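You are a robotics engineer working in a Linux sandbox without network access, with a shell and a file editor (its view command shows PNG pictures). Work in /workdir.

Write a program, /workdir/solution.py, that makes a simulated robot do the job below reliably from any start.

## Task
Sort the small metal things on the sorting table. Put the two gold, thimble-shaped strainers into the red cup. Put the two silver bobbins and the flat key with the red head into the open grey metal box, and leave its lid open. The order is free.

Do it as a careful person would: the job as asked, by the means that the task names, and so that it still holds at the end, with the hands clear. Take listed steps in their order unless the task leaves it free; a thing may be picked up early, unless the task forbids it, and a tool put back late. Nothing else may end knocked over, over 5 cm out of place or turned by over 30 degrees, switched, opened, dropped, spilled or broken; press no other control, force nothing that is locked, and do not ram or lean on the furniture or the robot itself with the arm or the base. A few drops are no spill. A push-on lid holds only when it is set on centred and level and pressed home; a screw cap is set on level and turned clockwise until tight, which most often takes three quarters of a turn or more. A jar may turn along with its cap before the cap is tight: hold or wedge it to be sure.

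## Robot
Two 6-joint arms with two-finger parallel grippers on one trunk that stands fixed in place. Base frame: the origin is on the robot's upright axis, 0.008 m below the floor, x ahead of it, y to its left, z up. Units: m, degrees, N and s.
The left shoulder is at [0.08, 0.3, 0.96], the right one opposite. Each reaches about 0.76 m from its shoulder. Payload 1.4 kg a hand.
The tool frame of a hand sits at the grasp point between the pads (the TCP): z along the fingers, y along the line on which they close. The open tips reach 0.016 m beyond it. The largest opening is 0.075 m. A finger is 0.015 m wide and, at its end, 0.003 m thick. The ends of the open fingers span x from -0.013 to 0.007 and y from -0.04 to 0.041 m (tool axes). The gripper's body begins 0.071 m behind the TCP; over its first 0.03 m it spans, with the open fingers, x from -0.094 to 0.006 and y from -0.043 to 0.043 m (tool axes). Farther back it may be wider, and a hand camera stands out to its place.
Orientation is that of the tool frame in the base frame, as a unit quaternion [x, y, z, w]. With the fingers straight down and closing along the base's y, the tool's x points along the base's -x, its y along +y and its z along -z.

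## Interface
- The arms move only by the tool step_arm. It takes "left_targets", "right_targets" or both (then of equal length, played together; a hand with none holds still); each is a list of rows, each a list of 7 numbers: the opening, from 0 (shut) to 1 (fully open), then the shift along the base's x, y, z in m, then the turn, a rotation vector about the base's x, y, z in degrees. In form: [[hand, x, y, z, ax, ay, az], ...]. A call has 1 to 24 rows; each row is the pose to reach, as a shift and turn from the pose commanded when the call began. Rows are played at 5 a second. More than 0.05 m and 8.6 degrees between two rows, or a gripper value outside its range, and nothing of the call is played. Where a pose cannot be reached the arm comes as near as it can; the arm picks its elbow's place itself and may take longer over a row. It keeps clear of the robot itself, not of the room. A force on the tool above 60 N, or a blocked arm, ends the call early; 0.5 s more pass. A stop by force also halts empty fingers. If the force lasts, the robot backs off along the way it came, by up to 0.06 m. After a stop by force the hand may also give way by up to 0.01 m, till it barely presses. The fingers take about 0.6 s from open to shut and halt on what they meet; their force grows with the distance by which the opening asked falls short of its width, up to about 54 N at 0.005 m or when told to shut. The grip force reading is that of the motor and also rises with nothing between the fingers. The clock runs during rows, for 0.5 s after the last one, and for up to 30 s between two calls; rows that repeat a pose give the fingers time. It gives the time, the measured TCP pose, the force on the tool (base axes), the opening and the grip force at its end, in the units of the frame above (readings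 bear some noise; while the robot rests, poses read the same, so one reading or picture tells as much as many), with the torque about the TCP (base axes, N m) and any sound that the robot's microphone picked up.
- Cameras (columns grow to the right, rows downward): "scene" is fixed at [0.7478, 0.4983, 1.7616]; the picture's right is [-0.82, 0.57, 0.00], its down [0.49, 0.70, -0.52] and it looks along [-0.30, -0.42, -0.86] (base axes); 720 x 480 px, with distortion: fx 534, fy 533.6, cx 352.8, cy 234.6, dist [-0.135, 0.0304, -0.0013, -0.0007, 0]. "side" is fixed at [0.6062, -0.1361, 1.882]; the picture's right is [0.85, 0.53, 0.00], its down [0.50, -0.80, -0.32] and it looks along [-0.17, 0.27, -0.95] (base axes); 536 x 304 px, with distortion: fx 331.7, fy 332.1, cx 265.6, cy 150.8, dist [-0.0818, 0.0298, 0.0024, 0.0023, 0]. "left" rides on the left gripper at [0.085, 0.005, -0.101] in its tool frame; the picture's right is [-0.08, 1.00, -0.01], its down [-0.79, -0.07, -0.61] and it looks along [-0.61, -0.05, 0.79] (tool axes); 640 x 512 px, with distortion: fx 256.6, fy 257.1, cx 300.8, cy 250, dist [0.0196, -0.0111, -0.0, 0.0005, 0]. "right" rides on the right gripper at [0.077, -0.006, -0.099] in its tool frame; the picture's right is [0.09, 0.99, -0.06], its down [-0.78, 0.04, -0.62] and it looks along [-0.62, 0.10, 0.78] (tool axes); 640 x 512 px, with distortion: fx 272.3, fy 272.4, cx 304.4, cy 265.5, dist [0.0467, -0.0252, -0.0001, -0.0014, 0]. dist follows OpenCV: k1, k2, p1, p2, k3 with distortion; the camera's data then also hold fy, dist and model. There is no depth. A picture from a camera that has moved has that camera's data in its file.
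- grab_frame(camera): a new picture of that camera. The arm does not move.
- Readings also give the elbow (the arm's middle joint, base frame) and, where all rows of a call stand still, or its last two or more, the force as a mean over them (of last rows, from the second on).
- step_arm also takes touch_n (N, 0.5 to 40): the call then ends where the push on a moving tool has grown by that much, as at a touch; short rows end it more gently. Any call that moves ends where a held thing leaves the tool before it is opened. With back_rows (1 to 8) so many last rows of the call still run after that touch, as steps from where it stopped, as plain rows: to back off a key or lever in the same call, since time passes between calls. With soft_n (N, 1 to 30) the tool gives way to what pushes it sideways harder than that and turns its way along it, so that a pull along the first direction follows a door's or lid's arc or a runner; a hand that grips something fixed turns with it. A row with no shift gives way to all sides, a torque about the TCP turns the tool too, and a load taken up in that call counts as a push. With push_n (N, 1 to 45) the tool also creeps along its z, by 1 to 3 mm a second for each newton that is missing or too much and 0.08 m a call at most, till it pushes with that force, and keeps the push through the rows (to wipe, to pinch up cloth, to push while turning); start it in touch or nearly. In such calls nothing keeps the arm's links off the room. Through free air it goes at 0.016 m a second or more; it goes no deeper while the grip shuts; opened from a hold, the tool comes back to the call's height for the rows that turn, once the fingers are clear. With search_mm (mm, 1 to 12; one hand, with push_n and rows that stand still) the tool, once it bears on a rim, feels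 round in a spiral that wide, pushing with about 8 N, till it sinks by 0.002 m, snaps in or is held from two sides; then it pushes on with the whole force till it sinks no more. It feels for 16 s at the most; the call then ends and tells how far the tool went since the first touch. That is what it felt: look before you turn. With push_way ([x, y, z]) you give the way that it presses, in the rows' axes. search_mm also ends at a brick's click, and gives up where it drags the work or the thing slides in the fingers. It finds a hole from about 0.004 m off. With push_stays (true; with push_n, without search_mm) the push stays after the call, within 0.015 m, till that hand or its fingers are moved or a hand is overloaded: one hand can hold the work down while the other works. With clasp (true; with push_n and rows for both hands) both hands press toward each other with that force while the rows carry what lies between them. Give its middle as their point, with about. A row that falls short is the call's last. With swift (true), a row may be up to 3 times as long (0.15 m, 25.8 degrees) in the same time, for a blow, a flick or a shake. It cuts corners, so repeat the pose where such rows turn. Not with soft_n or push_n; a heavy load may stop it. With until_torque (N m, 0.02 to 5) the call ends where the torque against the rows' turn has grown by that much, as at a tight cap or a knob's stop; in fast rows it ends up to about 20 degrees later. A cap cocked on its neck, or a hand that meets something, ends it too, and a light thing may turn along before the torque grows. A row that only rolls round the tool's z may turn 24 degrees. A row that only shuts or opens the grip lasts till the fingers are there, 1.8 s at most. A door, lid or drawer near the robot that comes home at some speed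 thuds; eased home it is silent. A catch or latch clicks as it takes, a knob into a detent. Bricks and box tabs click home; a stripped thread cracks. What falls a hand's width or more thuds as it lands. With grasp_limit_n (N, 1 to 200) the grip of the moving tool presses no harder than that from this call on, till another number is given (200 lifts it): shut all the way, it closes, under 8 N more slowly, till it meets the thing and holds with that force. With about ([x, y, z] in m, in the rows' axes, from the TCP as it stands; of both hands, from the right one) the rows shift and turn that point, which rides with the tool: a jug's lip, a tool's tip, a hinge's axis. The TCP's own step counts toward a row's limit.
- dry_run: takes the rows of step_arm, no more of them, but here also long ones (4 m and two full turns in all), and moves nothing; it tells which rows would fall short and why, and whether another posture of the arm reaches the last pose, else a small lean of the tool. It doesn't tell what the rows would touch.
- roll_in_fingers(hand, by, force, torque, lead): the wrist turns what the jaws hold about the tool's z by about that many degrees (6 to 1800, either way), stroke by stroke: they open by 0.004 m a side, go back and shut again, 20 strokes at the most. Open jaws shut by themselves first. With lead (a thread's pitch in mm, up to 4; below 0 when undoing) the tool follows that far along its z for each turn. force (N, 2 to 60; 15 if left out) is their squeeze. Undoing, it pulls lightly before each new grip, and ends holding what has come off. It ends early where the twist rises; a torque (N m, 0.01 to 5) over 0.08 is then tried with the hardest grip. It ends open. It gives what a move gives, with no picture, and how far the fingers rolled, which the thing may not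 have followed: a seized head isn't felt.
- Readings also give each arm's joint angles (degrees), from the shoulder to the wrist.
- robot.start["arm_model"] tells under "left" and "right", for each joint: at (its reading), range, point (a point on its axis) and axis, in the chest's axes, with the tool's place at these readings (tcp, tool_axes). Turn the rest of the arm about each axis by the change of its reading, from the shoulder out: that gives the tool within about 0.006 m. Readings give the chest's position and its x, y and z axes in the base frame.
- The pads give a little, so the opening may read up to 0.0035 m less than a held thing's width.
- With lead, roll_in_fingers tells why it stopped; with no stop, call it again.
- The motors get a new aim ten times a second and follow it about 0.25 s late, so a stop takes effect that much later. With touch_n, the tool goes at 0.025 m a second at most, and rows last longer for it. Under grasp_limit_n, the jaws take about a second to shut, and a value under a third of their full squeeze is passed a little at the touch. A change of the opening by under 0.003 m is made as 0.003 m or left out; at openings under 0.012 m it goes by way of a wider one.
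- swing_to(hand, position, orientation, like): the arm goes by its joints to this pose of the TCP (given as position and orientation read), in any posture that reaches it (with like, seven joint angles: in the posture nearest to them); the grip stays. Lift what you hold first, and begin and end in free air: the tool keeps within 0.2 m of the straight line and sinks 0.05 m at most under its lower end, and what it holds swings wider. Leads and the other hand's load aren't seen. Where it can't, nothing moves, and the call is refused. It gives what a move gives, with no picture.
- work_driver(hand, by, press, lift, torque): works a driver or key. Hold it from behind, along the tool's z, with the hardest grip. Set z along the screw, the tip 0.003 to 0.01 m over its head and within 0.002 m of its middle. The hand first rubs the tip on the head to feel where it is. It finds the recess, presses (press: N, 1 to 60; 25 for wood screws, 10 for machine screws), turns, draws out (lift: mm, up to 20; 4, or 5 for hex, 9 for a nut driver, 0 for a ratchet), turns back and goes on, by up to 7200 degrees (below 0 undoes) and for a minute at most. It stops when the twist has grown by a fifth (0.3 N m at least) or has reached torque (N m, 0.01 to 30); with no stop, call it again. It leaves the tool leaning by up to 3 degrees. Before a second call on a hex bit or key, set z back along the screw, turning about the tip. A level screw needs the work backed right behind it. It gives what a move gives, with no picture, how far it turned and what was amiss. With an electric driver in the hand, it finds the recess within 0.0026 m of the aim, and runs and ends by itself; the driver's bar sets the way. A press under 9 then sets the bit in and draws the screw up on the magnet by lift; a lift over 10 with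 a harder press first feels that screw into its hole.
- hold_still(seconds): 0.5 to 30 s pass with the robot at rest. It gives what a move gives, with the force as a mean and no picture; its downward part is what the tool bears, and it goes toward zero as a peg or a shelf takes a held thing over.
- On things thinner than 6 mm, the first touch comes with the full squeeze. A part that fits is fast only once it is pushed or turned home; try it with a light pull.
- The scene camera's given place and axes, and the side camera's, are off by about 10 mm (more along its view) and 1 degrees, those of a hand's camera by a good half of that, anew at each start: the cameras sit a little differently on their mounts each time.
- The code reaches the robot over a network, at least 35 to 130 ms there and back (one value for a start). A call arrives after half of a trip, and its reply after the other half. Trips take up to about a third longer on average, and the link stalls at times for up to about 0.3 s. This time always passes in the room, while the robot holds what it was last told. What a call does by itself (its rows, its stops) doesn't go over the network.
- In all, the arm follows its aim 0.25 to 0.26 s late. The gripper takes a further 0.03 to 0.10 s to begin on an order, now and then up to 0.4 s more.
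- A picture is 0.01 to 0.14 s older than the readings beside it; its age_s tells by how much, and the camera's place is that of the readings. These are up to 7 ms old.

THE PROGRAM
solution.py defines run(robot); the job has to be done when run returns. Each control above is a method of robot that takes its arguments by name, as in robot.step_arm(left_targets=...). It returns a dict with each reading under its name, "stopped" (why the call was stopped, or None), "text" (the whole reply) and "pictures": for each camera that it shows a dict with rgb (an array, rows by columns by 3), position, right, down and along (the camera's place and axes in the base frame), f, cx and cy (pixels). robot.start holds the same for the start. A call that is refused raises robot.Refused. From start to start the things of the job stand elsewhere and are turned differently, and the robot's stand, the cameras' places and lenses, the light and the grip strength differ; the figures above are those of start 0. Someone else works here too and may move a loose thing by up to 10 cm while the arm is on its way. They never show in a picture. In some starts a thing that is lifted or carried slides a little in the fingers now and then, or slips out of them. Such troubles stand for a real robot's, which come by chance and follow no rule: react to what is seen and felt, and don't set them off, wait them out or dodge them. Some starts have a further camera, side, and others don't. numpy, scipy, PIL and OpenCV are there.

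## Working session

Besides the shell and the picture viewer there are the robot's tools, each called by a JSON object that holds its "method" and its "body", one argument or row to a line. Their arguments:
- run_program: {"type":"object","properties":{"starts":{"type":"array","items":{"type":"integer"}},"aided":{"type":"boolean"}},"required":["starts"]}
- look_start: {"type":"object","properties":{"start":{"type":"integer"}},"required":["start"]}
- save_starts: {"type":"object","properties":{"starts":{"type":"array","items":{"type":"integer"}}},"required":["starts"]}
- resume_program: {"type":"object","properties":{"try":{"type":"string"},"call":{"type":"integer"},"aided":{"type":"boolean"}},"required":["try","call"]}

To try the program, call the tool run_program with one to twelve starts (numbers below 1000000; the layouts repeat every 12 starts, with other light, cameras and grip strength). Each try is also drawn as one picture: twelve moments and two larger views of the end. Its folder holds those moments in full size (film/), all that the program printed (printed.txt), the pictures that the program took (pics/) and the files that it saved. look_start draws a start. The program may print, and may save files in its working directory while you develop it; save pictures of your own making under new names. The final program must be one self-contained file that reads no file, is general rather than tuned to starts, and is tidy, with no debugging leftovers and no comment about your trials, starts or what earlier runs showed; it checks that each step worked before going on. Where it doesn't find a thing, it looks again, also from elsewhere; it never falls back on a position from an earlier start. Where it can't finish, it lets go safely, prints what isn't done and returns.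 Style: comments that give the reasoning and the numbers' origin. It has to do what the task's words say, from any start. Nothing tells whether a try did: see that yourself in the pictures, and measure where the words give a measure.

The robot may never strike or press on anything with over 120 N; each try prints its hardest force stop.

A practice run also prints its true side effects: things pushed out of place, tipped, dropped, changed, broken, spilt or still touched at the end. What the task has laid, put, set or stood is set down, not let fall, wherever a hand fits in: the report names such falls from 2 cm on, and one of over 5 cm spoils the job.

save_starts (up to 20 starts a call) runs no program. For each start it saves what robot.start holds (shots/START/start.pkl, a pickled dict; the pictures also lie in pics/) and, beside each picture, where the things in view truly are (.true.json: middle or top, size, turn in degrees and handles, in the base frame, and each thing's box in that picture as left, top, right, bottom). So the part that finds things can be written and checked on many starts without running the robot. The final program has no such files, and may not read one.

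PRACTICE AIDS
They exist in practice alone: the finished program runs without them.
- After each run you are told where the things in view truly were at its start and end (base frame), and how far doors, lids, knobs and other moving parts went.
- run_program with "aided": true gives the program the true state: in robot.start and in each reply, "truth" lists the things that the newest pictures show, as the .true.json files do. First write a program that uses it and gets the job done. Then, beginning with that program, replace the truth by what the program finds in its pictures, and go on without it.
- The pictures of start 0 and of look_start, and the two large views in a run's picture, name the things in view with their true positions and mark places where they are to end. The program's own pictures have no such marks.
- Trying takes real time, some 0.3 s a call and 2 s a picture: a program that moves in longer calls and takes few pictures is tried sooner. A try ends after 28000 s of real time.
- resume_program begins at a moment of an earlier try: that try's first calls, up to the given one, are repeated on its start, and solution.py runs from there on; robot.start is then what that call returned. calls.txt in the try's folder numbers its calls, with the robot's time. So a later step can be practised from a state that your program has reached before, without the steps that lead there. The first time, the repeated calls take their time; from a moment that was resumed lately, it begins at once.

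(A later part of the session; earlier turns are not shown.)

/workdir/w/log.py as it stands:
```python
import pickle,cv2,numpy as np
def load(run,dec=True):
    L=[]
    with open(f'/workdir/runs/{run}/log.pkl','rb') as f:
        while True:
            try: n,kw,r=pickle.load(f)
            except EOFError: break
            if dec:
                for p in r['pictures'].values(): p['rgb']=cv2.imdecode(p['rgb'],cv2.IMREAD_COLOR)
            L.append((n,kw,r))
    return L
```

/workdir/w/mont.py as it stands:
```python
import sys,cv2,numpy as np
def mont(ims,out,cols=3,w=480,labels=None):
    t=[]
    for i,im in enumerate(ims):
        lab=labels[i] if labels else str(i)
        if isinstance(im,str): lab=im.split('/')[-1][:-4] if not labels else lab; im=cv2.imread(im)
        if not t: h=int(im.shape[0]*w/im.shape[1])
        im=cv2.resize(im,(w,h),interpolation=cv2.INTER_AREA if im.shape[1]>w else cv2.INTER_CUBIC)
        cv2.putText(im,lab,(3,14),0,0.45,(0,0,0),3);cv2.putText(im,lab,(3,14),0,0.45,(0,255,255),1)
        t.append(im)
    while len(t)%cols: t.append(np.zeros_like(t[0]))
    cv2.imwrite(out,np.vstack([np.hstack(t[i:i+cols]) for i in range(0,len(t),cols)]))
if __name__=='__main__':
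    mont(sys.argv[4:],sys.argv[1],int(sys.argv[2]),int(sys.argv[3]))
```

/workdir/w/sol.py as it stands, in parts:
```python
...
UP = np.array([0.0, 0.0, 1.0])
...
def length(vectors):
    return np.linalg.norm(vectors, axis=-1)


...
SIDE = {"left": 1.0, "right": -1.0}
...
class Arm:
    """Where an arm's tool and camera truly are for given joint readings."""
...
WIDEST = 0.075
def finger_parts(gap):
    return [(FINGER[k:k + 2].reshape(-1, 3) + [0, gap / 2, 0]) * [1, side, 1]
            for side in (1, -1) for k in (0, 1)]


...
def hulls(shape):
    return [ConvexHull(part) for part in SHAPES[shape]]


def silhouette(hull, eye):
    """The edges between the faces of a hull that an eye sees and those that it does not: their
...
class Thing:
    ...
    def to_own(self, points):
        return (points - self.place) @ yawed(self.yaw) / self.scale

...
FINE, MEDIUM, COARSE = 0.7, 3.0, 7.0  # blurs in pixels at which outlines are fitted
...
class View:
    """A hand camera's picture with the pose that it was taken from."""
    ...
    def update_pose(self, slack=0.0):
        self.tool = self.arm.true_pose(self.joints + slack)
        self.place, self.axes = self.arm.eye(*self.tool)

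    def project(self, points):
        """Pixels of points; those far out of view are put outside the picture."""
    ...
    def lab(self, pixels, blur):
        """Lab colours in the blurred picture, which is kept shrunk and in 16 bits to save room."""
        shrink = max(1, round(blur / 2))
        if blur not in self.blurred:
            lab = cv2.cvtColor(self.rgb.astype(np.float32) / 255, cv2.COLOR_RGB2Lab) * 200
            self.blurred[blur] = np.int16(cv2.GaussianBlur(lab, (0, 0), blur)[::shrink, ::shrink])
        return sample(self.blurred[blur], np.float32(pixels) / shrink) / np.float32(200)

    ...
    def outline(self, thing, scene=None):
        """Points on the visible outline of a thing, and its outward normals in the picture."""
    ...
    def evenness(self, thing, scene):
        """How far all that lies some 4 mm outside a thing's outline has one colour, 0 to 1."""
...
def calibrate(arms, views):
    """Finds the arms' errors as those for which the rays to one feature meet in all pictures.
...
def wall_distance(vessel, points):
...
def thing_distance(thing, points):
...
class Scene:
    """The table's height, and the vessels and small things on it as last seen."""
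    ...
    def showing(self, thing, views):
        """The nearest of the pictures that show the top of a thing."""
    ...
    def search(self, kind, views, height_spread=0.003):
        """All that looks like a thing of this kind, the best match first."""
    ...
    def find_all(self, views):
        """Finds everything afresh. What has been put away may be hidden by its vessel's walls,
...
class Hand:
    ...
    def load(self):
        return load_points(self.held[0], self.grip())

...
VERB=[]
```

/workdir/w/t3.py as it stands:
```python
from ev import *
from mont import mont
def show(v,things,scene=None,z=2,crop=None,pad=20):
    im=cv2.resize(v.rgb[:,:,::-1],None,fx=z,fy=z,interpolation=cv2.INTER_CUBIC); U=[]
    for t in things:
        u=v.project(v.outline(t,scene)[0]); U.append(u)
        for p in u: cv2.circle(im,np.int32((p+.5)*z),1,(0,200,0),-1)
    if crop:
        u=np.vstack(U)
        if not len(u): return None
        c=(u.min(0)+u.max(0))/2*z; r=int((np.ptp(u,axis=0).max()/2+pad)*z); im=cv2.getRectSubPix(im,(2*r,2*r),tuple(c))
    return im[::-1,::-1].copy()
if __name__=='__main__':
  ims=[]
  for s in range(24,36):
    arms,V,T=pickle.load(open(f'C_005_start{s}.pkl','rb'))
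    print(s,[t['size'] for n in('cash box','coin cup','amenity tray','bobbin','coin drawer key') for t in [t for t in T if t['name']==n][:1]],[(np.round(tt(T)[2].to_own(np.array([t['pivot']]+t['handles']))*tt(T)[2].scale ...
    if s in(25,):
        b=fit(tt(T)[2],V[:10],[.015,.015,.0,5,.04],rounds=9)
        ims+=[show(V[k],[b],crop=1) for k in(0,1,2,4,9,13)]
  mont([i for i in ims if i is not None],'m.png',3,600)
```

```bash
cd /workdir && cat src/d_views.py && cat runs/023_start414/pics/007_left.json && ls runs/023_start414/pics | grep png | tr '\n' ' ' && cat w/mkrep.py | head -60
```

```text
# --------------------------------------------------------------------------------- the pictures

FINE, MEDIUM, COARSE = 0.7, 3.0, 7.0  # blurs in pixels at which outlines are fitted
# Ranges of hue and saturation once the camera's colour cast is taken out.
COLOURS = {"cup": (-20, 14, 0.5, 1), "tray": (13, 42, 0.18, 1), "box": (200, 250, 0.04, 0.25),
           "key": (-25, 11, 0.2, 1), "strainer": (35, 65, 0.35, 1), "bobbin": (0, 360, 0, 0.22)}


def sample(image, pixels):
    return cv2.remap(image, np.asarray(pixels, np.float32), None, cv2.INTER_LINEAR,
                     borderMode=cv2.BORDER_REPLICATE)


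class View:
    """A hand camera's picture with the pose that it was taken from."""

    def __init__(self, picture, arm, in_front):
        """in_front holds the convex parts, in the tool frame, of the fingers and their load."""
        self.rgb, self.arm, self.in_front, self.blurred = picture["rgb"], arm, in_front, {}
        self.lens = np.array([[picture["f"], 0, picture["cx"]],
                              [0, picture["fy"], picture["cy"]], [0, 0, 1]])
        self.distortion = np.array(picture["dist"], float)
        axes = camera_axes(picture) @ arm.mount_axes.T
        self.joints = inverse(arm.side, picture["position"] - axes @ arm.mount_place, axes)
        self.update_pose()

    def update_pose(self, slack=0.0):
        self.tool = self.arm.true_pose(self.joints + slack)
        self.place, self.axes = self.arm.eye(*self.tool)

    def project(self, points):
        """Pixels of points; those far out of view are put outside the picture."""
        local = (points - self.place) @ self.axes
        depth = np.maximum(local[..., 2], 1e-6)
        x, y = local[..., 0] / depth, local[..., 1] / depth
        k1, k2, p1, p2, _ = self.distortion
        square = x * x + y * y
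        bulge = 1 + square * (k1 + k2 * square) + 2 * (p1 * y + p2 * x)
        pixels = np.stack([x * bulge + p2 * square, y * bulge + p1 * square], -1)
        pixels = pixels * self.lens.diagonal()[:2] + self.lens[:2, 2]
        pixels[square > 2.6] = -99  # beyond the corners, where the lens formula folds back
        return pixels

    @cached_property
    def free(self):
        """Mask of the pixels that the hand itself does not cover."""
        mask = np.zeros(self.rgb.shape[:2], np.uint8)
        place, axes = self.tool
        body = self.project(place + np.array([[0.006, 0, -0.056]]) @ axes.T)
        mask[1:int(body[0, 1]), 1:-1] = 1
        for part in self.in_front:
            hull = cv2.convexHull(self.project(place + part @ axes.T).astype(np.int32))
            cv2.fillConvexPoly(mask, hull, 0)
        return cv2.erode(mask, np.ones((9, 9), np.uint8))

    def shows(self, pixels):
        rows, columns = self.free.shape
        return self.free[np.clip(pixels[..., 1], 0, rows - 1).astype(int),
                         np.clip(pixels[..., 0], 0, columns - 1).astype(int)] > 0

    def lab(self, pixels, blur):
        """Lab colours in the blurred picture, which is kept shrunk and in 16 bits to save room."""
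        shrink = max(1, round(blur / 2))
        if blur not in self.blurred:
            lab = cv2.cvtColor(self.rgb.astype(np.float32) / 255, cv2.COLOR_RGB2Lab) * 200
            self.blurred[blur] = np.int16(cv2.GaussianBlur(lab, (0, 0), blur)[::shrink, ::shrink])
        return sample(self.blurred[blur], np.float32(pixels) / shrink) / np.float32(200)

    def has_colour(self, kind, pixels):
        colours = np.float32(sample(self.rgb, pixels.round()) / self.arm.white)
        hue, saturation, _ = np.moveaxis(cv2.cvtColor(colours, cv2.COLOR_RGB2HSV), -1, 0)
        first, last, least, most = COLOURS[kind]
        return ((hue - first) % 360 <= last - first) & (saturation >= least) & (saturation <= most)

    def outline(self, thing, scene=None):
        """Points on the visible outline of a thing, and its outward normals in the picture."""
        eye = thing.to_own(self.place)
        cones = [silhouette(hull, eye) for hull in hulls(thing.shape)]
        ends, normals = (np.concatenate(each) for each in zip(*cones))
        owners = np.repeat(np.arange(len(cones)), [len(cone[1]) for cone in cones])
        # The points are spaced evenly as the camera sees them.
        distances = length(ends)
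        spans = length(np.diff(ends / distances[..., None], axis=1))[:, 0] * self.lens[0, 0]
        starts = np.cumsum(spans) - spans
        along = np.arange(0, spans.sum(), np.clip(spans.sum() / 150, 2, 8))
        edge = np.searchsorted(starts, along, "right") - 1
        share = (along - starts[edge]) / spans[edge]
        weights = np.column_stack([1 - share, share]) / distances[edge]
        rays = (ends[edge] * weights[..., None]).sum(1) / weights.sum(1, keepdims=True)
        points = thing.to_base(eye + rays)
        seen = self.shows(self.project(points))
        if thing.kind != "box":  # whose rims show against the rest of it
            for number, (_, sides) in enumerate(cones):
                outside = (rays @ sides.T).max(1, initial=0) > 0.002 * length(rays)
                seen &= outside | (owners[edge] == number)
        if scene:
            seen[seen] = ~scene.hides(points[seen], self.place, thing.kind)
        normals = (normals[edge][seen] @ yawed(thing.yaw).T @ self.axes)[:, :2]
        return points[seen], normals / length(normals)[:, None]

    def edginess(self, pixels, normals, blur):
        """High where the colour changes across an outline and is calm just outside it."""
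        def edge(at):
            step = normals * (0.3 + blur)
            change = self.lab(at + step, blur) - self.lab(at - step, blur)
            change = np.sqrt(np.einsum("...i,...i", change, change))
            return change / (change + 12)  # levels off, so that a faint edge all round wins

        return edge(pixels) - 0.5 * edge(pixels + normals * (2 + 2 * blur))

    def evenness(self, thing, scene):
        """How far all that lies some 4 mm outside a thing's outline has one colour, 0 to 1."""
        points, normals = self.outline(thing, scene)
        if not len(points):
            return 0.0
        margin = 3 + self.lens[0, 0] * 0.004 / length(self.place - thing.place)
        colours = self.lab([self.project(points) + margin * normals], FINE)[0]
        return np.mean(1 / (1 + (length(colours - np.median(colours, 0)) / 12) ** 2))


def fit(thing, views, spread, scene=None, rounds=4, tries=200):
    """Moves a thing's outline onto the edges in the pictures, by random search in ever
    narrower rounds. spread tells how far x, y, z, yaw and scale may be out."""
    chance = np.random.default_rng(0)
    spread = np.array(spread, float)
    for _ in range(rounds):
        shares = np.vstack([np.zeros(5), chance.uniform(-1, 1, (tries, 5))])
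        nudged = [thing.changed(nudge) for nudge in np.diag(spread) / 100]
        total, count = np.zeros(len(shares)), 15  # a scrap of an outline counts for little
        for view in views:
            points, normals = view.outline(thing, scene)
            if len(points) < 15:
                continue
            pixels, own = view.project(points), thing.to_own(points)
            slopes = np.array([view.project(other.to_base(own)) - pixels for other in nudged]) * 100
            reach = length(slopes).mean(1).max()
            blur = FINE if reach < 8 else MEDIUM if reach < 18 or spread[0] < 0.016 else COARSE
            moved = pixels + np.tensordot(shares, slopes, 1)
            total += view.edginess(moved, normals, blur).sum(1)
            count += len(points)
        thing = replace(thing.changed(shares[total.argmax()] * spread), match=total.max() / count)
        spread *= 0.6
    return thing


{"position": [0.2382, 0.3645, 1.1168], "right": [0.1468, 0.9878, 0.0526], "down": [0.4338, -0.1121, 0.894], "along": [0.889, -0.1084, -0.4449], "f": 222.9, "cx": 316.0, "cy": 249.6, "fy": 223.4, "dist": [0.0572, -0.0185, -0.0, 0.0009, 0], "model": "radial", "age_s": 0.081}000_left.png 000_right.png 000_scene.png 000_side.png 007_left.png 010_left.png 012_left.png 015_left.png 017_left.png 020_left.png 022_left.png 025_left.png 027_left.png 030_left.png 032_left.png 035_left.png 039_right.png 041_right.png 044_right.png 046_right.png 049_right.png 051_right.png 054_right.png 056_right.png 059_right.png 061_right.png 063_right.png 066_right.png 069_right.png 072_right.png 081_right.png 083_right.png 086_right.png 088_right.png 092_left.png 094_left.png 096_left.png 099_left.png 102_left.png 104_left.png 106_left.png 109_left.png 112_right.png 114_right.png 117_right.png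 119_right.png 122_right.png 125_right.png 133_right.png 142_right.png 145_right.png 148_right.png 157_right.png 166_right.png 171_left.png 174_left.png 182_left.png 187_left.png 189_left.png 193_left.png 199_left.png 205_left.png 207_left.png 209_left.png 211_left.png 213_left.png 217_right.png 219_right.png 221_right.png 223_right.png 226_right.png 228_right.png 230_right.png 232_right.png 235_left.png 237_left.png 240_left.png 242_left.png import sys
from log import load
L=load(sys.argv[1],False); a,b=int(sys.argv[2]),int(sys.argv[3]); F=float(sys.argv[4])
calls=[dict(kw,**({'grasp_limit_n':F} if 'grasp_limit_n' in kw else {})) for n,kw,r in L[a:b+1] if n=='step_arm']
open('/workdir/solution.py','w').write(f'''CALLS={calls!r}
def run(robot):
    for kw in CALLS:
        r=robot.step_arm(**kw); h='left' if 'left_targets' in kw else 'right'
        print(r['time_s'],r[h+'_position'],r[h+'_finger_gap'],r[h+'_grasp_force'],r['stopped'],[(t['name'][:3],[round(x,3) for x in t['centre']]) for t in r['truth'] if t['name'] in('coin cup','inlet strainer')])
    raise SystemError('experiment only')
''')
```

```bash
cd /workdir && cat src/b_arm.py | sed -n 1,200p; cat w/det2.py | head -70; cat w/rec.py
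```

```text
def read_pose(reply, side):
    return (np.array(reply[f"{side}_position"]),
            Rotation.from_quat(reply[f"{side}_orientation"]).as_matrix())


def camera_axes(picture):
    return Rotation.from_matrix(
        np.column_stack([picture["right"], picture["down"], picture["along"]])).as_matrix()


class Arm:
    """Where an arm's tool and camera truly are for given joint readings."""

    def __init__(self, side, start):
        self.side = side
        place, axes = read_pose(start, side)
        self.mount_place = (start["pictures"][side]["position"] - place) @ axes
        self.mount_axes = axes.T @ camera_axes(start["pictures"][side])
        self.fingers_seen = np.zeros(3)  # where the camera sees the TCP, going by its own data
        self.white = np.ones(3)
        self.set_errors(np.zeros(16))

    def set_errors(self, errors):
        """Six joint offsets, sag, a shift of the whole arm, and turn and shift of the camera."""
        self.offsets = errors[:6]
        self.sag = np.radians(1.35) + errors[6]  # the shoulder's give for each metre of reach
        # At the rest pose the TCP reads nearly right, in spite of the offsets.
        rest = np.array([0.4, 0.3 * SIDE[self.side], 0.885])
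        joints = inverse(self.side, rest, tool_axes(0, 0))
        self.shift = rest - forward(self.side, joints + self.joint_errors(rest))[0] + errors[7:10]
        twist = Rotation.from_rotvec(errors[10:13]).as_matrix()
        self.eye_place = twist @ (self.mount_place - self.fingers_seen) + errors[13:16]
        self.eye_axes = twist @ self.mount_axes

    def joint_errors(self, place):
        reach = length((place - arm_root(self.side))[..., :2])
        return self.offsets + self.sag * reach[..., None] * np.eye(6)[1]

    def true_pose(self, joints):
        errors = self.joint_errors(forward(self.side, joints + self.offsets)[0] + self.shift)
        place, axes = forward(self.side, joints + errors)
        return place + self.shift, axes

    def joints_for(self, place, axes):
        """Joint readings that give a true pose, and whether they are within range."""
        joints = inverse(self.side, place - self.shift, axes) - self.joint_errors(place)
        return joints, ((joints > JOINT_LOW) & (joints < JOINT_HIGH)).all(-1)

    def eye(self, place, axes):
        return place + axes @ self.eye_place, axes @ self.eye_axes

    def bearing(self, place):
        way = place - arm_root(self.side)
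        return np.degrees(np.arctan2(way[..., 1], way[..., 0]))

    def reaching(self, place, axes):
        """Joints for a pose, with the fingers swung outward as far as it takes to reach it."""
        outward = yawed(self.bearing(place))
        swung = outward @ turn(1, -np.radians(np.arange(0, 80, 0.5))) @ outward.T @ axes
        joints, possible = self.joints_for(place, swung)
        if not possible.any():
            raise Setback(f"{place.round(2)} is out of the {self.side} arm's reach")
        return joints[possible.argmax()]


from t3 import *
import sol
for run in sys.argv[1:]:
    arms,V,T=pickle.load(open(f'C_{run}.pkl','rb')); S=[v for v in V if v.survey]; t0=time.time(); T=tt(T); [v.blurred.clear() for v in S]
    try: sc=Scene(S); sc.find_all(S)
    except Setback as e: print(run,e); continue
    print(run[-2:],f'z{(sc.table-T[0].place[2])*1000:.1f}',*[f'{t.shape[:3]} {min(length((t.place-u.place)[:2]) for u in T if u.kind==t.kind)*1000:.0f}mm {certainty(t):.2f}|' for t in [*sc.vessels.values(),*sc.things]],round(time.time()-t0),flush=True)
    pickle.dump(sc,open(f'S_{run}.pkl','wb'))


# ---- development wrapper
import pickle, time, traceback
class _Rec:
    def __init__(s, robot):
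        s.robot=robot; s.start=robot.start; s.Refused=robot.Refused; s.f=open('log.pkl','wb'); s.n=0; s.put('start',{},robot.start)
    def put(s,name,kw,r):
        r=dict(r); r['pictures']={k:dict(v,rgb=cv2.imencode('.png',v['rgb'],[cv2.IMWRITE_PNG_COMPRESSION,1])[1]) for k,v in r.get('pictures',{}).items()}
        pickle.dump((name,kw,r),s.f); s.f.flush()
    def __getattr__(s,name):
        def call(**kw):
            r=getattr(s.robot,name)(**kw); s.n+=1; s.put(name,kw,r)
            odd=[l for l in r['text'].split('\n') if l.split(':')[0] not in s.start and 'mean force' not in l and 'allow a turn' not in l and l!='taken']
            if odd: dbg('  !!',name,odd)
            return r
        return call
_out=None; _rec=None
def dbg(*a):
    global _out
    if _out is None: _out=open('out.txt','w')
    with np.printoptions(precision=4,suppress=True,linewidth=200): print(f'[{_rec.n if _rec else 0}]',*a,file=_out,flush=True)
_run=run
def run(robot):
    global _rec
    _rec=_Rec(robot); t=time.process_time()
    try: _run(_rec)
    finally: dbg('cpu',round(time.process_time()-t))
```

{"method": "save_starts", "body": {
  "starts": [414]
}}

```text
shots/414: start.pkl, pics/000_scene.true.json, pics/000_right.true.json, pics/000_left.true.json, pics/000_side.true.json
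```

```bash
cd /workdir && cat w/t3.py | head -40; cat src/e_calib.py | tail -60; (cat src/*.py; echo; echo 'def dbg(*a):'; echo '    if VERB: print(*a)'; echo 'VERB=[]') > w/sol.py
```

```text
from ev import *
from mont import mont
def show(v,things,scene=None,z=2,crop=None,pad=20):
    im=cv2.resize(v.rgb[:,:,::-1],None,fx=z,fy=z,interpolation=cv2.INTER_CUBIC); U=[]
    for t in things:
        u=v.project(v.outline(t,scene)[0]); U.append(u)
        for p in u: cv2.circle(im,np.int32((p+.5)*z),1,(0,200,0),-1)
    if crop:
        u=np.vstack(U)
        if not len(u): return None
        c=(u.min(0)+u.max(0))/2*z; r=int((np.ptp(u,axis=0).max()/2+pad)*z); im=cv2.getRectSubPix(im,(2*r,2*r),tuple(c))
    return im[::-1,::-1].copy()
if __name__=='__main__':
  ims=[]
  for s in range(24,36):
    arms,V,T=pickle.load(open(f'C_005_start{s}.pkl','rb'))
    print(s,[t['size'] for n in('cash box','coin cup','amenity tray','bobbin','coin drawer key') for t in [t for t in T if t['name']==n][:1]],[(np.round(tt(T)[2].to_own(np.array([t['pivot']]+t['handles']))*tt(T)[2].scale*1000).tolist(),t['now']) for t in T if t['name']=='cash box lid'])
    if s in(25,):
        b=fit(tt(T)[2],V[:10],[.015,.015,.0,5,.04],rounds=9)
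        ims+=[show(V[k],[b],crop=1) for k in(0,1,2,4,9,13)]
  mont([i for i in ims if i is not None],'m.png',3,600)
        sample(cv2.cvtColor(view.rgb, cv2.COLOR_RGB2GRAY), source), sample(view.free, source))
    pixels = np.array([spot.pt for spot in spots]) - 0.25  # SIFT's shift from doubling the size
    return (rays(pixels), np.array([spot.size for spot in spots]),
            np.sqrt(looks / looks.sum(1, keepdims=True)))


def shared_features(views):
    """View numbers, rays and a weight for features that are clearly each other's best match."""
    found = [features(view) for view in views]
    numbers, rays, weights = [], [], []
    for (i, one), (j, other) in combinations(enumerate(found), 2):
        alike = one[2] @ other[2].T
        mine, theirs, back = np.arange(len(alike)), alike.argmax(1), alike.argmax(0)
        best = alike[mine, theirs]
        alike[mine, theirs] = 0
        clear = (1 - best < 0.8 ** 2 * (1 - alike.max(1))) & (back[theirs] == mine)  # Lowe's ratio
        mine, theirs = mine[clear], theirs[clear]
        numbers.append(np.tile([[i], [j]], len(mine)))
        rays.append([one[0][mine], other[0][theirs]])
        weights.append(1 / np.hypot(1, (one[1][mine] + other[1][theirs]) / 10))
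    return np.hstack(numbers), np.hstack(rays), np.hstack(weights)


def calibrate(arms, views):
    """Finds the arms' errors as those for which the rays to one feature meet in all pictures.
    Returns how many pairs of rays then meet within a pixel."""
    for arm in arms:
        own = [view for view in views if view.arm is arm]
        arm.fingers_seen, arm.white = find_fingers(own), colour_cast(own)
        arm.set_errors(np.zeros(16))
    for view in views:
        view.update_pose()
    numbers, rays, sharpness = shared_features(views)

    def misses(unknowns):
        """Misses in pixels; the unknowns count in multiples of their usual size."""
        errors, slack = np.split(unknowns, [16 * len(arms)])
        for arm, own in zip(arms, errors.reshape(-1, 16)):
            arm.set_errors(own * ERROR_SIZES)
        for view, own in zip(views, slack.reshape(-1, 3)):
            view.update_pose(PLAY * own @ LOOSE_JOINTS)
        places = np.array([view.place for view in views])[numbers]
        turned = np.einsum("knij,knj->kni", np.array([view.axes for view in views])[numbers], rays)
        across = np.cross(turned, places[1] - places[0])
        angles = (across[0] * turned[1]).sum(1) / np.hypot(*length(across))
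        return angles * views[0].lens[0, 0] * sharpness

    unknowns = np.zeros(16 * len(arms) + 3 * len(views))
    for tolerance in (16, 8, 4, 4, 2, 2, 1, 1, 0.5, 0.5, 0.5):
        # Gauss-Newton steps, ever harder on false matches.
        now = misses(unknowns)
        slopes = np.array([misses(unknowns + nudge) - now
                           for nudge in np.eye(len(unknowns)) / 1000]) * 1000
        weighted = slopes * (tolerance / (tolerance ** 2 + now ** 2)) ** 2
        unknowns -= np.linalg.solve(weighted @ slopes.T + np.eye(len(unknowns)),
                                    weighted @ now + unknowns)
    calibrate.cov = np.linalg.inv(weighted @ slopes.T + np.eye(len(unknowns))); calibrate.n=len(now) #DEV
    return (np.abs(misses(unknowns)) < 1).sum()
```

```bash
cd /workdir/w && cat > r414.py <<'E'
import glob,json,pickle,sys,time
from sol import *
import sol
st=pickle.load(open('../shots/414/start.pkl','rb'))
arms={s:Arm(s,st) for s in SIDE}
V={}
for f in sorted(glob.glob('../runs/023_start414/pics/*.png')):
    n,side=f.split('/')[-1][:-4].split('_')
    if n=='000': continue
    p=json.load(open(f[:-3]+'json')); p={k:(np.array(v) if isinstance(v,list) else v) for k,v in p.items()}
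    p['rgb']=cv2.imread(f)[:,:,::-1].copy()
    V[int(n)]=View(p,arms[side],finger_parts(WIDEST))
S=[V[k] for k in V if k<=66]
print(calibrate(list(arms.values()),S))
for k in V:
    if k>66: V[k].update_pose()
pickle.dump((arms,V),open('X414.pkl','wb'))
sol.VERB.append(1)
sc=Scene(S); sc.find_all(S)
pickle.dump(sc,open('X414s.pkl','wb'))
for a,b in((81,99),(102,119),(207,223),(226,242)):
    W=[V[k] for k in V if a<=k<=b]; sc.det=[]
    sc.search('bobbin',W)
    print(a,b,[(i,g.place[:2].round(3),round(g.match,2)) for i,g in enumerate(sc.guesses) if length(g.place[:2]-[.572,.034])<.025])
    for t,tr,n,g in sc.det:
        if length(t.place[:2]-[.572,.034])<.025: print('    ',t.shape,t.place.round(3),round(t.match,3),round(tr,2),n)
E
python r414.py
```

```text
3383
search tray 24 tra [ 0.507 -0.035] 0.53;
search box 24 box [0.604 0.246] 0.31;
search cup 24 cup [ 0.716 -0.117] 0.55;
search tray 24 tra [ 0.507 -0.035] 0.53;
search key 24 key [0.459 0.124] 0.45; key [ 0.691 -0.123] 0.40; key [ 0.778 -0.138] 0.27;
search strainer 24 str [ 0.452 -0.243] 0.46; str [ 0.487 -0.031] 0.37; fal [ 0.458 -0.245] 0.24;
search bobbin 24 bob [0.526 0.003] 0.35; bob [0.455 0.227] 0.34; fal [0.524 0.003] 0.18; fal [0.454 0.225] 0.18; bob [ 0.536 -0.132] 0.17; bob [ 0.684 -0.138] 0.16;
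all 0.856 
     box [0.6044 0.2455 0.8549] -5 0.98 0.31 
     cup [ 0.7162 -0.1169  0.8513] 0 1.01 0.55 
     tray [ 0.5073 -0.0348  0.8554] 168 1.00 0.53 
     key [0.4586 0.1244 0.8568] 54 1.00 0.45 
     strainer [ 0.4519 -0.243   0.8566] 0 1.00 0.46 
     strainer [ 0.4869 -0.0311  0.8601] 0 1.00 0.37 
     bobbin [0.5258 0.0032 0.8593] 0 1.00 0.35 
     bobbin [0.4553 0.2273 0.857 ] 0 1.00 0.34
search bobbin 8 bob [0.455 0.226] 0.31; fal [0.454 0.226] 0.22; bob [ 0.674 -0.114] 0.17;
81 99 [(1, array([0.578, 0.03 ]), np.float64(0.3))]
     bobbin [0.569 0.032 0.858] 0.271 0.45 7
     fallen bobbin [0.566 0.034 0.857] 0.247 0.37 7
search bobbin 8 bob [0.455 0.228] 0.34; fal [0.455 0.228] 0.21;
102 119 [(2, array([0.578, 0.034]), np.float64(0.3))]
     bobbin [0.572 0.035 0.859] 0.309 0.41 8
     fallen bobbin [0.569 0.034 0.856] 0.237 0.33 8
search bobbin 8 bob [0.602 0.212] 0.32; fal [0.599 0.214] 0.22; bob [0.575 0.04 ] 0.20;
207 223 [(0, array([0.578, 0.034]), np.float64(0.33))]
     bobbin [0.575 0.04  0.855] 0.345 0.46 6
     fallen bobbin [0.566 0.034 0.858] 0.285 0.33 6
search bobbin 8 bob [0.587 0.284] 0.35; fal [0.583 0.282] 0.20; bob [0.572 0.032] 0.17;
226 242 [(0, array([0.574, 0.03 ]), np.float64(0.35))]
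     bobbin [0.572 0.032 0.859] 0.326 0.42 8
     fallen bobbin [0.569 0.033 0.857] 0.241 0.32 8
```

{"method": "save_starts", "body": {
  "starts": [408,409,410,411,412,413,415,416,417,418,419,300,301,302,303,304,305,306,307,308]
}}

```text
shots/408: start.pkl, pics/000_scene.true.json, pics/000_right.true.json, pics/000_left.true.json, pics/000_side.true.json
shots/409: start.pkl, pics/000_scene.true.json, pics/000_right.true.json, pics/000_left.true.json, pics/000_side.true.json
shots/410: start.pkl, pics/000_scene.true.json, pics/000_right.true.json, pics/000_left.true.json, pics/000_side.true.json
shots/411: start.pkl, pics/000_scene.true.json, pics/000_right.true.json, pics/000_left.true.json, pics/000_side.true.json
shots/412: start.pkl, pics/000_scene.true.json, pics/000_right.true.json, pics/000_left.true.json, pics/000_side.true.json
shots/413: start.pkl, pics/000_scene.true.json, pics/000_right.true.json, pics/000_left.true.json, pics/000_side.true.json
shots/415: start.pkl, pics/000_scene.true.json, pics/000_right.true.json, pics/000_left.true.json, pics/000_side.true.json
shots/416: start.pkl, pics/000_scene.true.json, pics/000_right.true.json, pics/000_left.true.json, pics/000_side.true.json
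shots/417: start.pkl, pics/000_scene.true.json, pics/000_right.true.json, pics/000_left.true.json, pics/000_side.true.json
shots/418: start.pkl, pics/000_scene.true.json, pics/000_right.true.json, pics/000_left.true.json, pics/000_side.true.json
shots/419: start.pkl, pics/000_scene.true.json, pics/000_right.true.json, pics/000_left.true.json, pics/000_side.true.json
shots/300: start.pkl, pics/000_scene.true.json, pics/000_right.true.json, pics/000_left.true.json, pics/000_side.true.json
shots/301: start.pkl, pics/000_scene.true.json, pics/000_right.true.json, pics/000_left.true.json, pics/000_side.true.json
shots/302: start.pkl, pics/000_scene.true.json, pics/000_right.true.json, pics/000_left.true.json, pics/000_side.true.json
shots/303: start.pkl, pics/000_scene.true.json, pics/000_right.true.json, pics/000_left.true.json, pics/000_side.true.json
shots/304: start.pkl, pics/000_scene.true.json, pics/000_right.true.json, pics/000_left.true.json, pics/000_side.true.json
shots/305: start.pkl, pics/000_scene.true.json, pics/000_right.true.json, pics/000_left.true.json, pics/000_side.true.json
shots/306: start.pkl, pics/000_scene.true.json, pics/000_right.true.json, pics/000_left.true.json, pics/000_side.true.json
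shots/307: start.pkl, pics/000_scene.true.json, pics/000_right.true.json, pics/000_left.true.json, pics/000_side.true.json
shots/308: start.pkl, pics/000_scene.true.json, pics/000_right.true.json, pics/000_left.true.json, pics/000_side.true.json
```

```bash
cd /workdir && nproc && free -g | head -2 && cat w/log.py && ls runs/016_start204 runs/015_start120
```

```text
2
               total        used        free      shared  buff/cache   available
Mem:               3           0           3           0           0           3
import pickle,cv2,numpy as np
def load(run,dec=True):
    L=[]
    with open(f'/workdir/runs/{run}/log.pkl','rb') as f:
        while True:
            try: n,kw,r=pickle.load(f)
            except EOFError: break
            if dec:
                for p in r['pictures'].values(): p['rgb']=cv2.imdecode(p['rgb'],cv2.IMREAD_COLOR)
            L.append((n,kw,r))
    return L
runs/015_start120:
calls.txt
film
film.png
log.pkl
out.txt
pics
printed.txt
solution.py

runs/016_start204:
calls.txt
film
film.png
log.pkl
out.txt
pics
printed.txt
solution.py
```

```bash
cd /workdir/w && cat > evn.py <<'E'
import glob,json,pickle,sys,time,os
from sol import *
import sol
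def covers(self, thing, points):
    eye = thing.to_own(self.place)
    sides = silhouette(hulls(thing.shape)[0], eye)[1]
    return ((thing.to_own(points) - eye) @ sides.T).max(1,initial=-1) < 0
def even2(self, thing, scene, mode):
    points, normals = self.outline(thing, scene)
    if not len(points): return 0.0
    margin = 3 + self.lens[0, 0] * 0.004 / length(self.place - thing.place)
    depth=(thing.place-self.place)@self.axes[:,2]
    around = points + margin*depth/self.lens[0,0] * normals @ self.axes[:, :2].T
    colours = self.lab([self.project(around)], FINE)[0]
    vs=list(scene.vessels.values()) if mode else [scene.vessels['tray']]
    grounds = sum(2**k * covers(self,v, around) for k, v in enumerate(vs))
    for g in set(grounds):
        colours[grounds == g] -= np.median(colours[grounds == g], 0)
    return np.mean(1 / (1 + (length(colours) / 12) ** 2))
def views(run):
    n=run.split('start')[1]
    if os.path.exists(f'../shots/{n}/start.pkl'): st=pickle.load(open(f'../shots/{n}/start.pkl','rb'))
    else: st=pickle.load(open(f'../runs/{run}/log.pkl','rb'))[2]
    arms={s:Arm(s,st) for s in SIDE}; V=[]
    for f in sorted(glob.glob(f'../runs/{run}/pics/*.png')):
        n,side=f.split('/')[-1][:-4].split('_')
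        if n=='000': continue
        p=json.load(open(f[:-3]+'json')); p={k:(np.array(v) if isinstance(v,list) else v) for k,v in p.items()}
        p['rgb']=cv2.imread(f)[:,:,::-1].copy()
        V.append(View(p,arms[side],finger_parts(WIDEST)))
    calibrate(list(arms.values()),V[:24])
    for v in V[24:]: v.update_pose()
    return V
if __name__=='__main__':
  for run in sys.argv[1:]:
    V=views(run); sc=Scene(V[:24]); R=[]
    sets=[('survey',V[:24]),('last',V[-8:])]
    if '414' in run: sets+=[('a',V[26:34]),('b',V[34:42]),('c',V[-16:-8])]
    for name,W in sets:
        sc.det=[]
        try: sc.find_all(W)
        except Setback as e: print(run,name,e); continue
        for t,tr,n,g in sc.det:
            if t.kind!='bobbin' or t.match<.15: continue
            N=sc.showing(Thing('bobbin',g,0),W)
            R.append((run,name,t.shape,t.place,t.match,n,np.mean([v.evenness(t,sc) for v in N]),np.mean([even2(v,t,sc,0) for v in N]),np.mean([even2(v,t,sc,1) for v in N]),
              {k:float(wall_distance(v,t.place+.004*UP)) for k,v in sc.vessels.items()},min([float(thing_distance(o,t.place+.004*UP)) for o in sc.things if o.kind!='bobbin']+[1]),min([length(o.place-t.place) for o in sc.things if o.kind=='bobbin']+[1])))
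    pickle.dump(R,open(f'E_{run}.pkl','wb')); print(run,flush=True)
E
export OMP_NUM_THREADS=1 OPENBLAS_NUM_THREADS=1
(for s in 414 408 409 410 411 412 413 415 416 417 418 419; do echo 023_start$s; done; for s in 300 301 302 303 304 305 307 308; do echo 017_start$s; done; for s in $(seq 204 215); do echo 016_start$s; done;  for s in $(seq 120 131); do echo 015_start$s; done) | timeout 3000 xargs -P2 -n2 python evn.py | tr '\n' ' '
```

```text
Still running in the background as job /tmp/bash_jobs.1000/3b389dd67fd5 (pid 20847).
```

```bash
cd /workdir/w && ls E_*.pkl | wc -l; cat /tmp/bash_jobs.1000/3b389dd67fd5/stderr | tail; cat > evs.py <<'E'
import pickle,glob,numpy as np
R=[r for f in sorted(glob.glob('E_*.pkl')) for r in pickle.load(open(f,'rb'))]
def cert(r,e): return r[4]*min(1,e/.8)*(.85 if 'fallen' in r[2] else 1)*min(1,(r[5]+1)/4)/.2
print(len(R))
for r in R:
    c0,c1,c2=[cert(r,e) for e in r[6:9]]
    free=min(min(r[9].values()),r[10])
    if r[11]>.012 and max(c0,c1,c2)>.9 and free>.004:
        print(r[0][-3:],r[1],r[2][:3],r[3].round(3),f'raw {r[4]:.2f} n{r[5]} cert {c0:.2f} {c1:.2f} {c2:.2f}',{k:round(v*1000) for k,v in r[9].items() if v<.04},round(r[10]*1000))
T=[r for r in R if r[11]<.001]
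for name in('survey','last'):
  for k in (6,7,8): print(name,np.percentile([cert(r,r[k]) for r in T if r[1]==name],[0,5,25,50]).round(2))
E
python evs.py
```

```text
43
2390
120 survey bob [ 0.481 -0.034  0.866] raw 0.23 n8 cert 0.59 1.14 1.14 {'tray': 6} 49
120 survey bob [0.455 0.138 0.867] raw 0.20 n8 cert 0.51 0.98 0.98 {'tray': 6} 73
120 last bob [ 0.584 -0.018  0.865] raw 0.25 n6 cert 0.95 1.27 1.27 {'tray': 8} 386
121 survey bob [ 0.562 -0.024  0.855] raw 0.21 n8 cert 0.46 0.69 0.95 {'cup': 27, 'tray': 9} 118
121 survey bob [0.433 0.168 0.85 ] raw 0.18 n8 cert 0.92 0.92 0.92 {} 5
121 survey bob [0.556 0.022 0.853] raw 0.25 n8 cert 0.59 1.24 1.24 {'tray': 7} 139
121 last bob [ 0.567 -0.016  0.853] raw 0.21 n8 cert 0.51 0.72 0.94 {'cup': 21, 'tray': 12} 206
121 last bob [0.555 0.022 0.853] raw 0.27 n8 cert 0.68 1.26 1.31 {'tray': 8} 169
121 last fal [0.554 0.022 0.853] raw 0.22 n8 cert 0.56 0.92 0.94 {'tray': 7} 168
122 survey bob [0.432 0.073 0.864] raw 0.21 n8 cert 0.70 1.06 1.06 {'tray': 7} 70
123 survey bob [0.492 0.065 0.861] raw 0.20 n8 cert 0.47 0.91 0.91 {'tray': 7} 112
123 last bob [0.49  0.065 0.861] raw 0.21 n7 cert 0.56 1.03 1.05 {'tray': 7} 121
123 last fal [ 0.541 -0.134  0.861] raw 0.22 n6 cert 0.56 0.93 0.93 {'tray': 5} 295
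124 survey bob [ 0.498 -0.151  0.851] raw 0.23 n8 cert 0.64 1.17 1.17 {'tray': 4} 45
125 survey bob [ 0.588 -0.072  0.862] raw 0.21 n8 cert 0.54 0.75 0.96 {'cup': 21, 'tray': 11} 63
125 survey bob [0.469 0.028 0.866] raw 0.21 n8 cert 0.73 1.04 1.04 {'tray': 6} 60
125 last bob [ 0.58  -0.12   0.865] raw 0.19 n7 cert 0.59 0.73 0.91 {'cup': 24, 'tray': 8} 265
125 last bob [ 0.586 -0.075  0.869] raw 0.24 n7 cert 0.50 0.69 1.03 {'cup': 14, 'tray': 10} 221
125 last bob [ 0.728 -0.02   0.866] raw 0.25 n8 cert 0.89 0.89 0.93 {} 216
125 last bob [0.468 0.031 0.867] raw 0.23 n8 cert 0.79 1.11 1.11 {'tray': 6} 136
126 survey bob [0.574 0.038 0.856] raw 0.23 n8 cert 0.61 1.14 1.14 {'tray': 8} 96
126 survey bob [ 0.539 -0.129  0.856] raw 0.29 n8 cert 0.98 1.44 1.44 {'tray': 8} 95
126 survey bob [0.473 0.061 0.858] raw 0.25 n8 cert 0.74 1.27 1.27 {'tray': 8} 48
127 survey bob [0.436 0.008 0.866] raw 0.23 n8 cert 0.62 1.15 1.15 {'tray': 6} 82
127 last bob [0.461 0.182 0.865] raw 0.23 n5 cert 0.57 1.04 1.07 {'tray': 7} 125
127 last bob [0.475 0.202 0.869] raw 0.21 n5 cert 0.61 0.90 1.02 {'box': 23, 'tray': 11} 103
128 survey bob [0.449 0.529 0.857] raw 0.18 n8 cert 0.91 0.91 0.91 {} 270
128 survey bob [ 0.427 -0.065  0.859] raw 0.23 n8 cert 0.55 1.16 1.16 {'tray': 7} 57
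128 survey bob [ 0.532 -0.064  0.859] raw 0.30 n8 cert 0.73 1.43 1.43 {'tray': 8} 32
128 survey bob [ 0.428 -0.065  0.861] raw 0.19 n8 cert 0.55 0.95 0.95 {'tray': 7} 56
128 last bob [0.448 0.571 0.858] raw 0.18 n3 cert 0.91 0.91 0.91 {} 325
128 last bob [ 0.531 -0.064  0.859] raw 0.27 n5 cert 0.81 1.37 1.37 {'tray': 8} 294
128 last fal [ 0.525 -0.068  0.863] raw 0.24 n5 cert 0.63 1.00 1.00 {'tray': 4} 298
128 last bob [0.425 0.11  0.861] raw 0.25 n5 cert 0.76 1.23 1.23 {'tray': 7} 149
128 last bob [ 0.427 -0.064  0.862] raw 0.24 n5 cert 0.76 1.21 1.21 {'tray': 8} 311
129 survey bob [0.503 0.057 0.85 ] raw 0.25 n8 cert 0.67 1.17 1.19 {'tray': 8} 108
129 survey fal [ 0.549 -0.143  0.848] raw 0.22 n8 cert 0.60 0.95 0.95 {'tray': 5} 53
129 last bob [0.503 0.055 0.851] raw 0.26 n6 cert 0.68 1.22 1.26 {'tray': 9} 180
129 last bob [0.601 0.026 0.849] raw 0.26 n6 cert 0.72 1.23 1.25 {'tray': 9} 183
130 survey bob [ 0.782 -0.135  0.862] raw 0.25 n8 cert 0.91 0.91 0.95 {} 220
204 survey bob [0.602 0.012 0.868] raw 0.20 n8 cert 0.51 0.72 0.94 {'cup': 34, 'tray': 11} 51
204 survey bob [ 0.583 -0.017  0.867] raw 0.25 n8 cert 0.72 1.25 1.25 {'tray': 9} 33
204 last bob [ 0.482 -0.033  0.868] raw 0.22 n8 cert 0.82 1.10 1.10 {'tray': 8} 399
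205 survey bob [ 0.565 -0.02   0.854] raw 0.20 n8 cert 0.53 0.68 0.92 {'cup': 26, 'tray': 7} 122
205 survey bob [0.558 0.021 0.851] raw 0.25 n8 cert 0.67 1.27 1.27 {'tray': 8} 140
205 survey bob [ 0.503 -0.147  0.852] raw 0.26 n8 cert 0.98 1.32 1.32 {'tray': 8} 73
205 last bob [ 0.568 -0.013  0.853] raw 0.22 n6 cert 0.52 0.66 1.01 {'cup': 22, 'tray': 8} 203
205 last bob [0.459 0.053 0.851] raw 0.22 n8 cert 0.67 1.11 1.11 {'tray': 8} 162
205 last bob [0.557 0.021 0.85 ] raw 0.27 n7 cert 0.67 1.13 1.18 {'tray': 7} 169
206 survey bob [0.432 0.073 0.866] raw 0.20 n8 cert 0.66 1.01 1.01 {'tray': 6} 71
206 survey bob [ 0.766 -0.025  0.862] raw 0.22 n8 cert 0.92 0.91 0.96 {} 264
206 last bob [ 0.549 -0.093  0.865] raw 0.26 n6 cert 0.85 1.30 1.30 {'tray': 5} 373
206 last bob [0.784 0.044 0.859] raw 0.23 n7 cert 0.86 0.86 0.92 {} 314
207 survey bob [0.491 0.064 0.86 ] raw 0.20 n8 cert 0.56 0.90 0.90 {'tray': 7} 112
207 survey bob [ 0.758 -0.033  0.857] raw 0.25 n8 cert 0.88 0.89 0.90 {} 252
207 survey bob [0.491 0.064 0.86 ] raw 0.20 n8 cert 0.55 0.90 0.90 {'tray': 6} 112
207 last bob [0.607 0.551 0.86 ] raw 0.18 n3 cert 0.92 0.92 0.92 {} 364
207 last bob [0.492 0.068 0.864] raw 0.19 n7 cert 0.52 0.90 0.91 {'box': 37, 'tray': 6} 118
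208 survey bob [ 0.497 -0.149  0.85 ] raw 0.25 n8 cert 0.79 1.26 1.26 {'tray': 7} 44
208 survey bob [ 0.62  -0.124  0.848] raw 0.21 n8 cert 0.55 0.74 0.96 {'cup': 33, 'tray': 13} 66
209 survey bob [0.47  0.029 0.865] raw 0.23 n8 cert 0.70 1.13 1.13 {'tray': 7} 61
209 last bob [ 0.584 -0.103  0.864] raw 0.21 n5 cert 0.50 0.67 0.91 {'cup': 16, 'tray': 11} 251
209 last bob [ 0.589 -0.073  0.861] raw 0.23 n4 cert 0.56 0.73 1.06 {'cup': 18, 'tray': 14} 221
209 last bob [0.468 0.027 0.867] raw 0.23 n6 cert 0.70 1.08 1.08 {'tray': 9} 150
210 survey bob [0.474 0.062 0.857] raw 0.24 n8 cert 0.75 1.22 1.22 {'tray': 6} 47
210 survey bob [0.575 0.04  0.856] raw 0.24 n8 cert 0.63 1.20 1.20 {'tray': 7} 97
210 last bob [0.474 0.063 0.858] raw 0.24 n6 cert 0.73 1.21 1.21 {'tray': 6} 240
211 survey bob [0.436 0.009 0.866] raw 0.21 n8 cert 0.56 1.00 1.00 {'tray': 7} 82
212 survey bob [ 0.427 -0.065  0.861] raw 0.27 n8 cert 0.82 1.34 1.34 {'tray': 7} 57
212 survey bob [ 0.533 -0.065  0.858] raw 0.28 n8 cert 0.58 1.31 1.31 {'tray': 8} 33
213 survey bob [ 0.553 -0.142  0.847] raw 0.28 n8 cert 0.96 1.41 1.41 {'tray': 9} 52
213 survey fal [ 0.551 -0.143  0.845] raw 0.23 n8 cert 0.57 0.99 0.99 {'tray': 8} 53
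213 last bob [0.524 0.493 0.847] raw 0.19 n4 cert 0.96 0.96 0.96 {} 260
215 survey bob [0.53  0.023 0.86 ] raw 0.22 n8 cert 0.55 1.07 1.07 {'tray': 7} 107
215 survey bob [ 0.529 -0.15   0.861] raw 0.26 n8 cert 0.80 1.27 1.27 {'tray': 7} 80
215 survey bob [ 0.531 -0.152  0.859] raw 0.26 n8 cert 0.94 1.28 1.28 {'tray': 8} 80
300 survey bob [ 0.482 -0.033  0.866] raw 0.20 n8 cert 0.54 0.99 0.99 {'tray': 7} 48
300 survey bob [0.605 0.004 0.867] raw 0.19 n8 cert 0.51 0.68 0.93 {'cup': 33, 'tray': 12} 52
300 survey bob [0.455 0.139 0.867] raw 0.21 n8 cert 0.62 1.06 1.06 {'tray': 7} 73
300 last bob [0.456 0.138 0.866] raw 0.23 n5 cert 0.63 1.13 1.13 {'tray': 8} 241
301 survey bob [0.557 0.021 0.852] raw 0.22 n8 cert 0.62 1.05 1.07 {'tray': 8} 139
301 last bob [0.557 0.019 0.854] raw 0.25 n7 cert 0.75 1.17 1.20 {'tray': 7} 173
302 survey bob [ 0.552 -0.094  0.862] raw 0.26 n8 cert 0.73 1.24 1.24 {'tray': 7} 64
302 last bob [0.433 0.075 0.863] raw 0.23 n6 cert 0.61 1.15 1.15 {'tray': 7} 237
302 last bob [ 0.551 -0.093  0.862] raw 0.29 n6 cert 0.92 1.47 1.47 {'tray': 7} 373
303 survey bob [0.492 0.063 0.862] raw 0.22 n8 cert 0.68 1.05 1.05 {'tray': 8} 110
304 survey bob [ 0.499 -0.15   0.849] raw 0.24 n8 cert 0.86 1.21 1.21 {'tray': 7} 43
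304 last bob [ 0.622 -0.137  0.847] raw 0.22 n6 cert 0.38 0.57 0.96 {'cup': 22, 'tray': 14} 300
305 survey bob [0.469 0.03  0.865] raw 0.22 n8 cert 0.56 1.09 1.09 {'tray': 6} 61
305 survey bob [ 0.456 -0.146  0.868] raw 0.22 n8 cert 0.58 1.07 1.07 {'tray': 7} 83
305 last bob [ 0.584 -0.124  0.865] raw 0.22 n6 cert 0.53 0.71 0.96 {'cup': 23, 'tray': 11} 270
305 last bob [ 0.586 -0.093  0.865] raw 0.22 n6 cert 0.49 0.62 0.95 {'cup': 15, 'tray': 11} 240
305 last bob [0.467 0.03  0.866] raw 0.25 n5 cert 0.78 1.27 1.27 {'tray': 6} 149
308 survey bob [ 0.533 -0.064  0.859] raw 0.29 n8 cert 0.77 1.41 1.41 {'tray': 7} 33
408 survey bob [0.648 0.002 0.865] raw 0.31 n8 cert 1.44 1.44 1.54 {'cup': 4} 95
408 survey bob [ 0.482 -0.033  0.866] raw 0.27 n8 cert 0.86 1.36 1.36 {'tray': 9} 49
408 survey bob [ 0.585 -0.017  0.865] raw 0.24 n8 cert 0.63 1.14 1.14 {'tray': 8} 34
408 survey bob [0.456 0.139 0.867] raw 0.21 n8 cert 0.58 1.04 1.04 {'tray': 8} 73
408 last bob [0.61  0.005 0.862] raw 0.19 n8 cert 0.51 0.72 0.90 {'cup': 28, 'tray': 17} 268
408 last bob [ 0.483 -0.033  0.865] raw 0.23 n6 cert 0.81 1.17 1.17 {'tray': 8} 311
409 survey bob [0.556 0.02  0.854] raw 0.24 n8 cert 0.63 1.18 1.18 {'tray': 7} 138
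409 last bob [ 0.567 -0.013  0.856] raw 0.22 n7 cert 0.54 0.64 0.91 {'cup': 18, 'tray': 9} 203
409 last bob [0.557 0.02  0.854] raw 0.22 n7 cert 0.65 1.04 1.09 {'cup': 38, 'tray': 6} 171
410 survey bob [0.432 0.073 0.864] raw 0.20 n8 cert 0.58 1.00 1.00 {'tray': 7} 71
411 survey bob [0.491 0.065 0.86 ] raw 0.20 n8 cert 0.54 0.96 0.96 {'tray': 7} 112
411 survey bob [0.59  0.035 0.86 ] raw 0.23 n8 cert 0.63 1.06 1.06 {'tray': 9} 123
411 last bob [0.498 0.072 0.861] raw 0.23 n7 cert 0.66 0.98 1.06 {'box': 31, 'tray': 7} 105
412 survey bob [ 0.498 -0.15   0.849] raw 0.23 n8 cert 0.75 1.16 1.16 {'tray': 8} 44
413 survey bob [0.468 0.028 0.866] raw 0.22 n8 cert 0.71 1.11 1.11 {'tray': 8} 61
413 survey bob [ 0.455 -0.146  0.866] raw 0.22 n8 cert 0.54 0.98 0.98 {'tray': 7} 83
413 last bob [ 0.583 -0.097  0.866] raw 0.22 n4 cert 0.51 0.60 0.96 {'cup': 17, 'tray': 10} 248
413 last bob [ 0.588 -0.074  0.86 ] raw 0.21 n5 cert 0.65 0.79 1.01 {'cup': 17, 'tray': 14} 225
413 last bob [0.466 0.027 0.867] raw 0.24 n6 cert 0.77 1.21 1.21 {'tray': 8} 154
414 survey bob [0.473 0.061 0.859] raw 0.24 n8 cert 0.63 1.19 1.19 {'tray': 8} 47
414 survey bob [ 0.536 -0.132  0.856] raw 0.25 n8 cert 0.85 1.26 1.26 {'tray': 6} 97
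414 survey bob [0.576 0.039 0.855] raw 0.24 n8 cert 0.61 1.21 1.21 {'tray': 8} 98
414 survey bob [0.576 0.04  0.855] raw 0.24 n8 cert 0.63 1.21 1.21 {'tray': 8} 98
414 last bob [0.572 0.032 0.859] raw 0.33 n8 cert 0.86 1.52 1.58 {'tray': 11} 240
414 last fal [0.57  0.032 0.855] raw 0.26 n8 cert 0.57 0.96 0.98 {'tray': 12} 240
414 a bob [0.569 0.032 0.858] raw 0.27 n7 cert 0.76 1.32 1.32 {'tray': 14} 37
414 a bob [0.471 0.059 0.857] raw 0.22 n7 cert 0.61 1.08 1.08 {'tray': 6} 74
414 b bob [0.572 0.035 0.858] raw 0.31 n8 cert 0.79 1.45 1.47 {'tray': 10} 38
414 b fal [0.569 0.034 0.856] raw 0.24 n8 cert 0.49 0.92 0.92 {'tray': 12} 35
414 c bob [0.569 0.034 0.86 ] raw 0.31 n6 cert 0.77 1.41 1.41 {'tray': 12} 242
414 c fal [0.565 0.035 0.859] raw 0.28 n6 cert 0.55 1.09 1.09 {'tray': 16} 241
415 survey bob [0.651 0.097 0.867] raw 0.20 n8 cert 0.85 0.85 1.01 {'cup': 4} 120
415 survey bob [0.437 0.008 0.867] raw 0.24 n8 cert 0.67 1.18 1.18 {'tray': 7} 82
415 survey bob [0.564 0.168 0.865] raw 0.27 n8 cert 0.72 1.27 1.27 {'tray': 7} 101
416 survey bob [ 0.531 -0.062  0.861] raw 0.25 n8 cert 0.57 1.13 1.13 {'tray': 8} 31
416 survey bob [ 0.427 -0.064  0.86 ] raw 0.20 n8 cert 0.52 1.01 1.01 {'tray': 7} 56
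416 last bob [ 0.429 -0.062  0.86 ] raw 0.25 n6 cert 0.64 1.23 1.23 {'tray': 7} 310
417 last bob [0.509 0.065 0.849] raw 0.20 n6 cert 0.58 0.87 0.96 {'box': 30, 'tray': 7} 169
418 last bob [ 0.773 -0.165  0.865] raw 0.24 n5 cert 0.99 0.99 0.99 {} 417
419 survey bob [ 0.531 -0.152  0.86 ] raw 0.24 n8 cert 0.73 1.19 1.19 {'tray': 6} 80
419 survey bob [ 0.53  -0.151  0.86 ] raw 0.27 n8 cert 0.83 1.37 1.37 {'tray': 6} 80
419 last bob [ 0.532 -0.149  0.861] raw 0.25 n5 cert 0.91 1.27 1.27 {'tray': 6} 391
survey [1.39 1.49 1.67 1.78]
survey [1.39 1.48 1.67 1.78]
survey [1.39 1.5  1.67 1.78]
last [1.   1.36 1.59 1.71]
last [1.   1.4  1.59 1.71]
last [1.   1.4  1.59 1.71]
```

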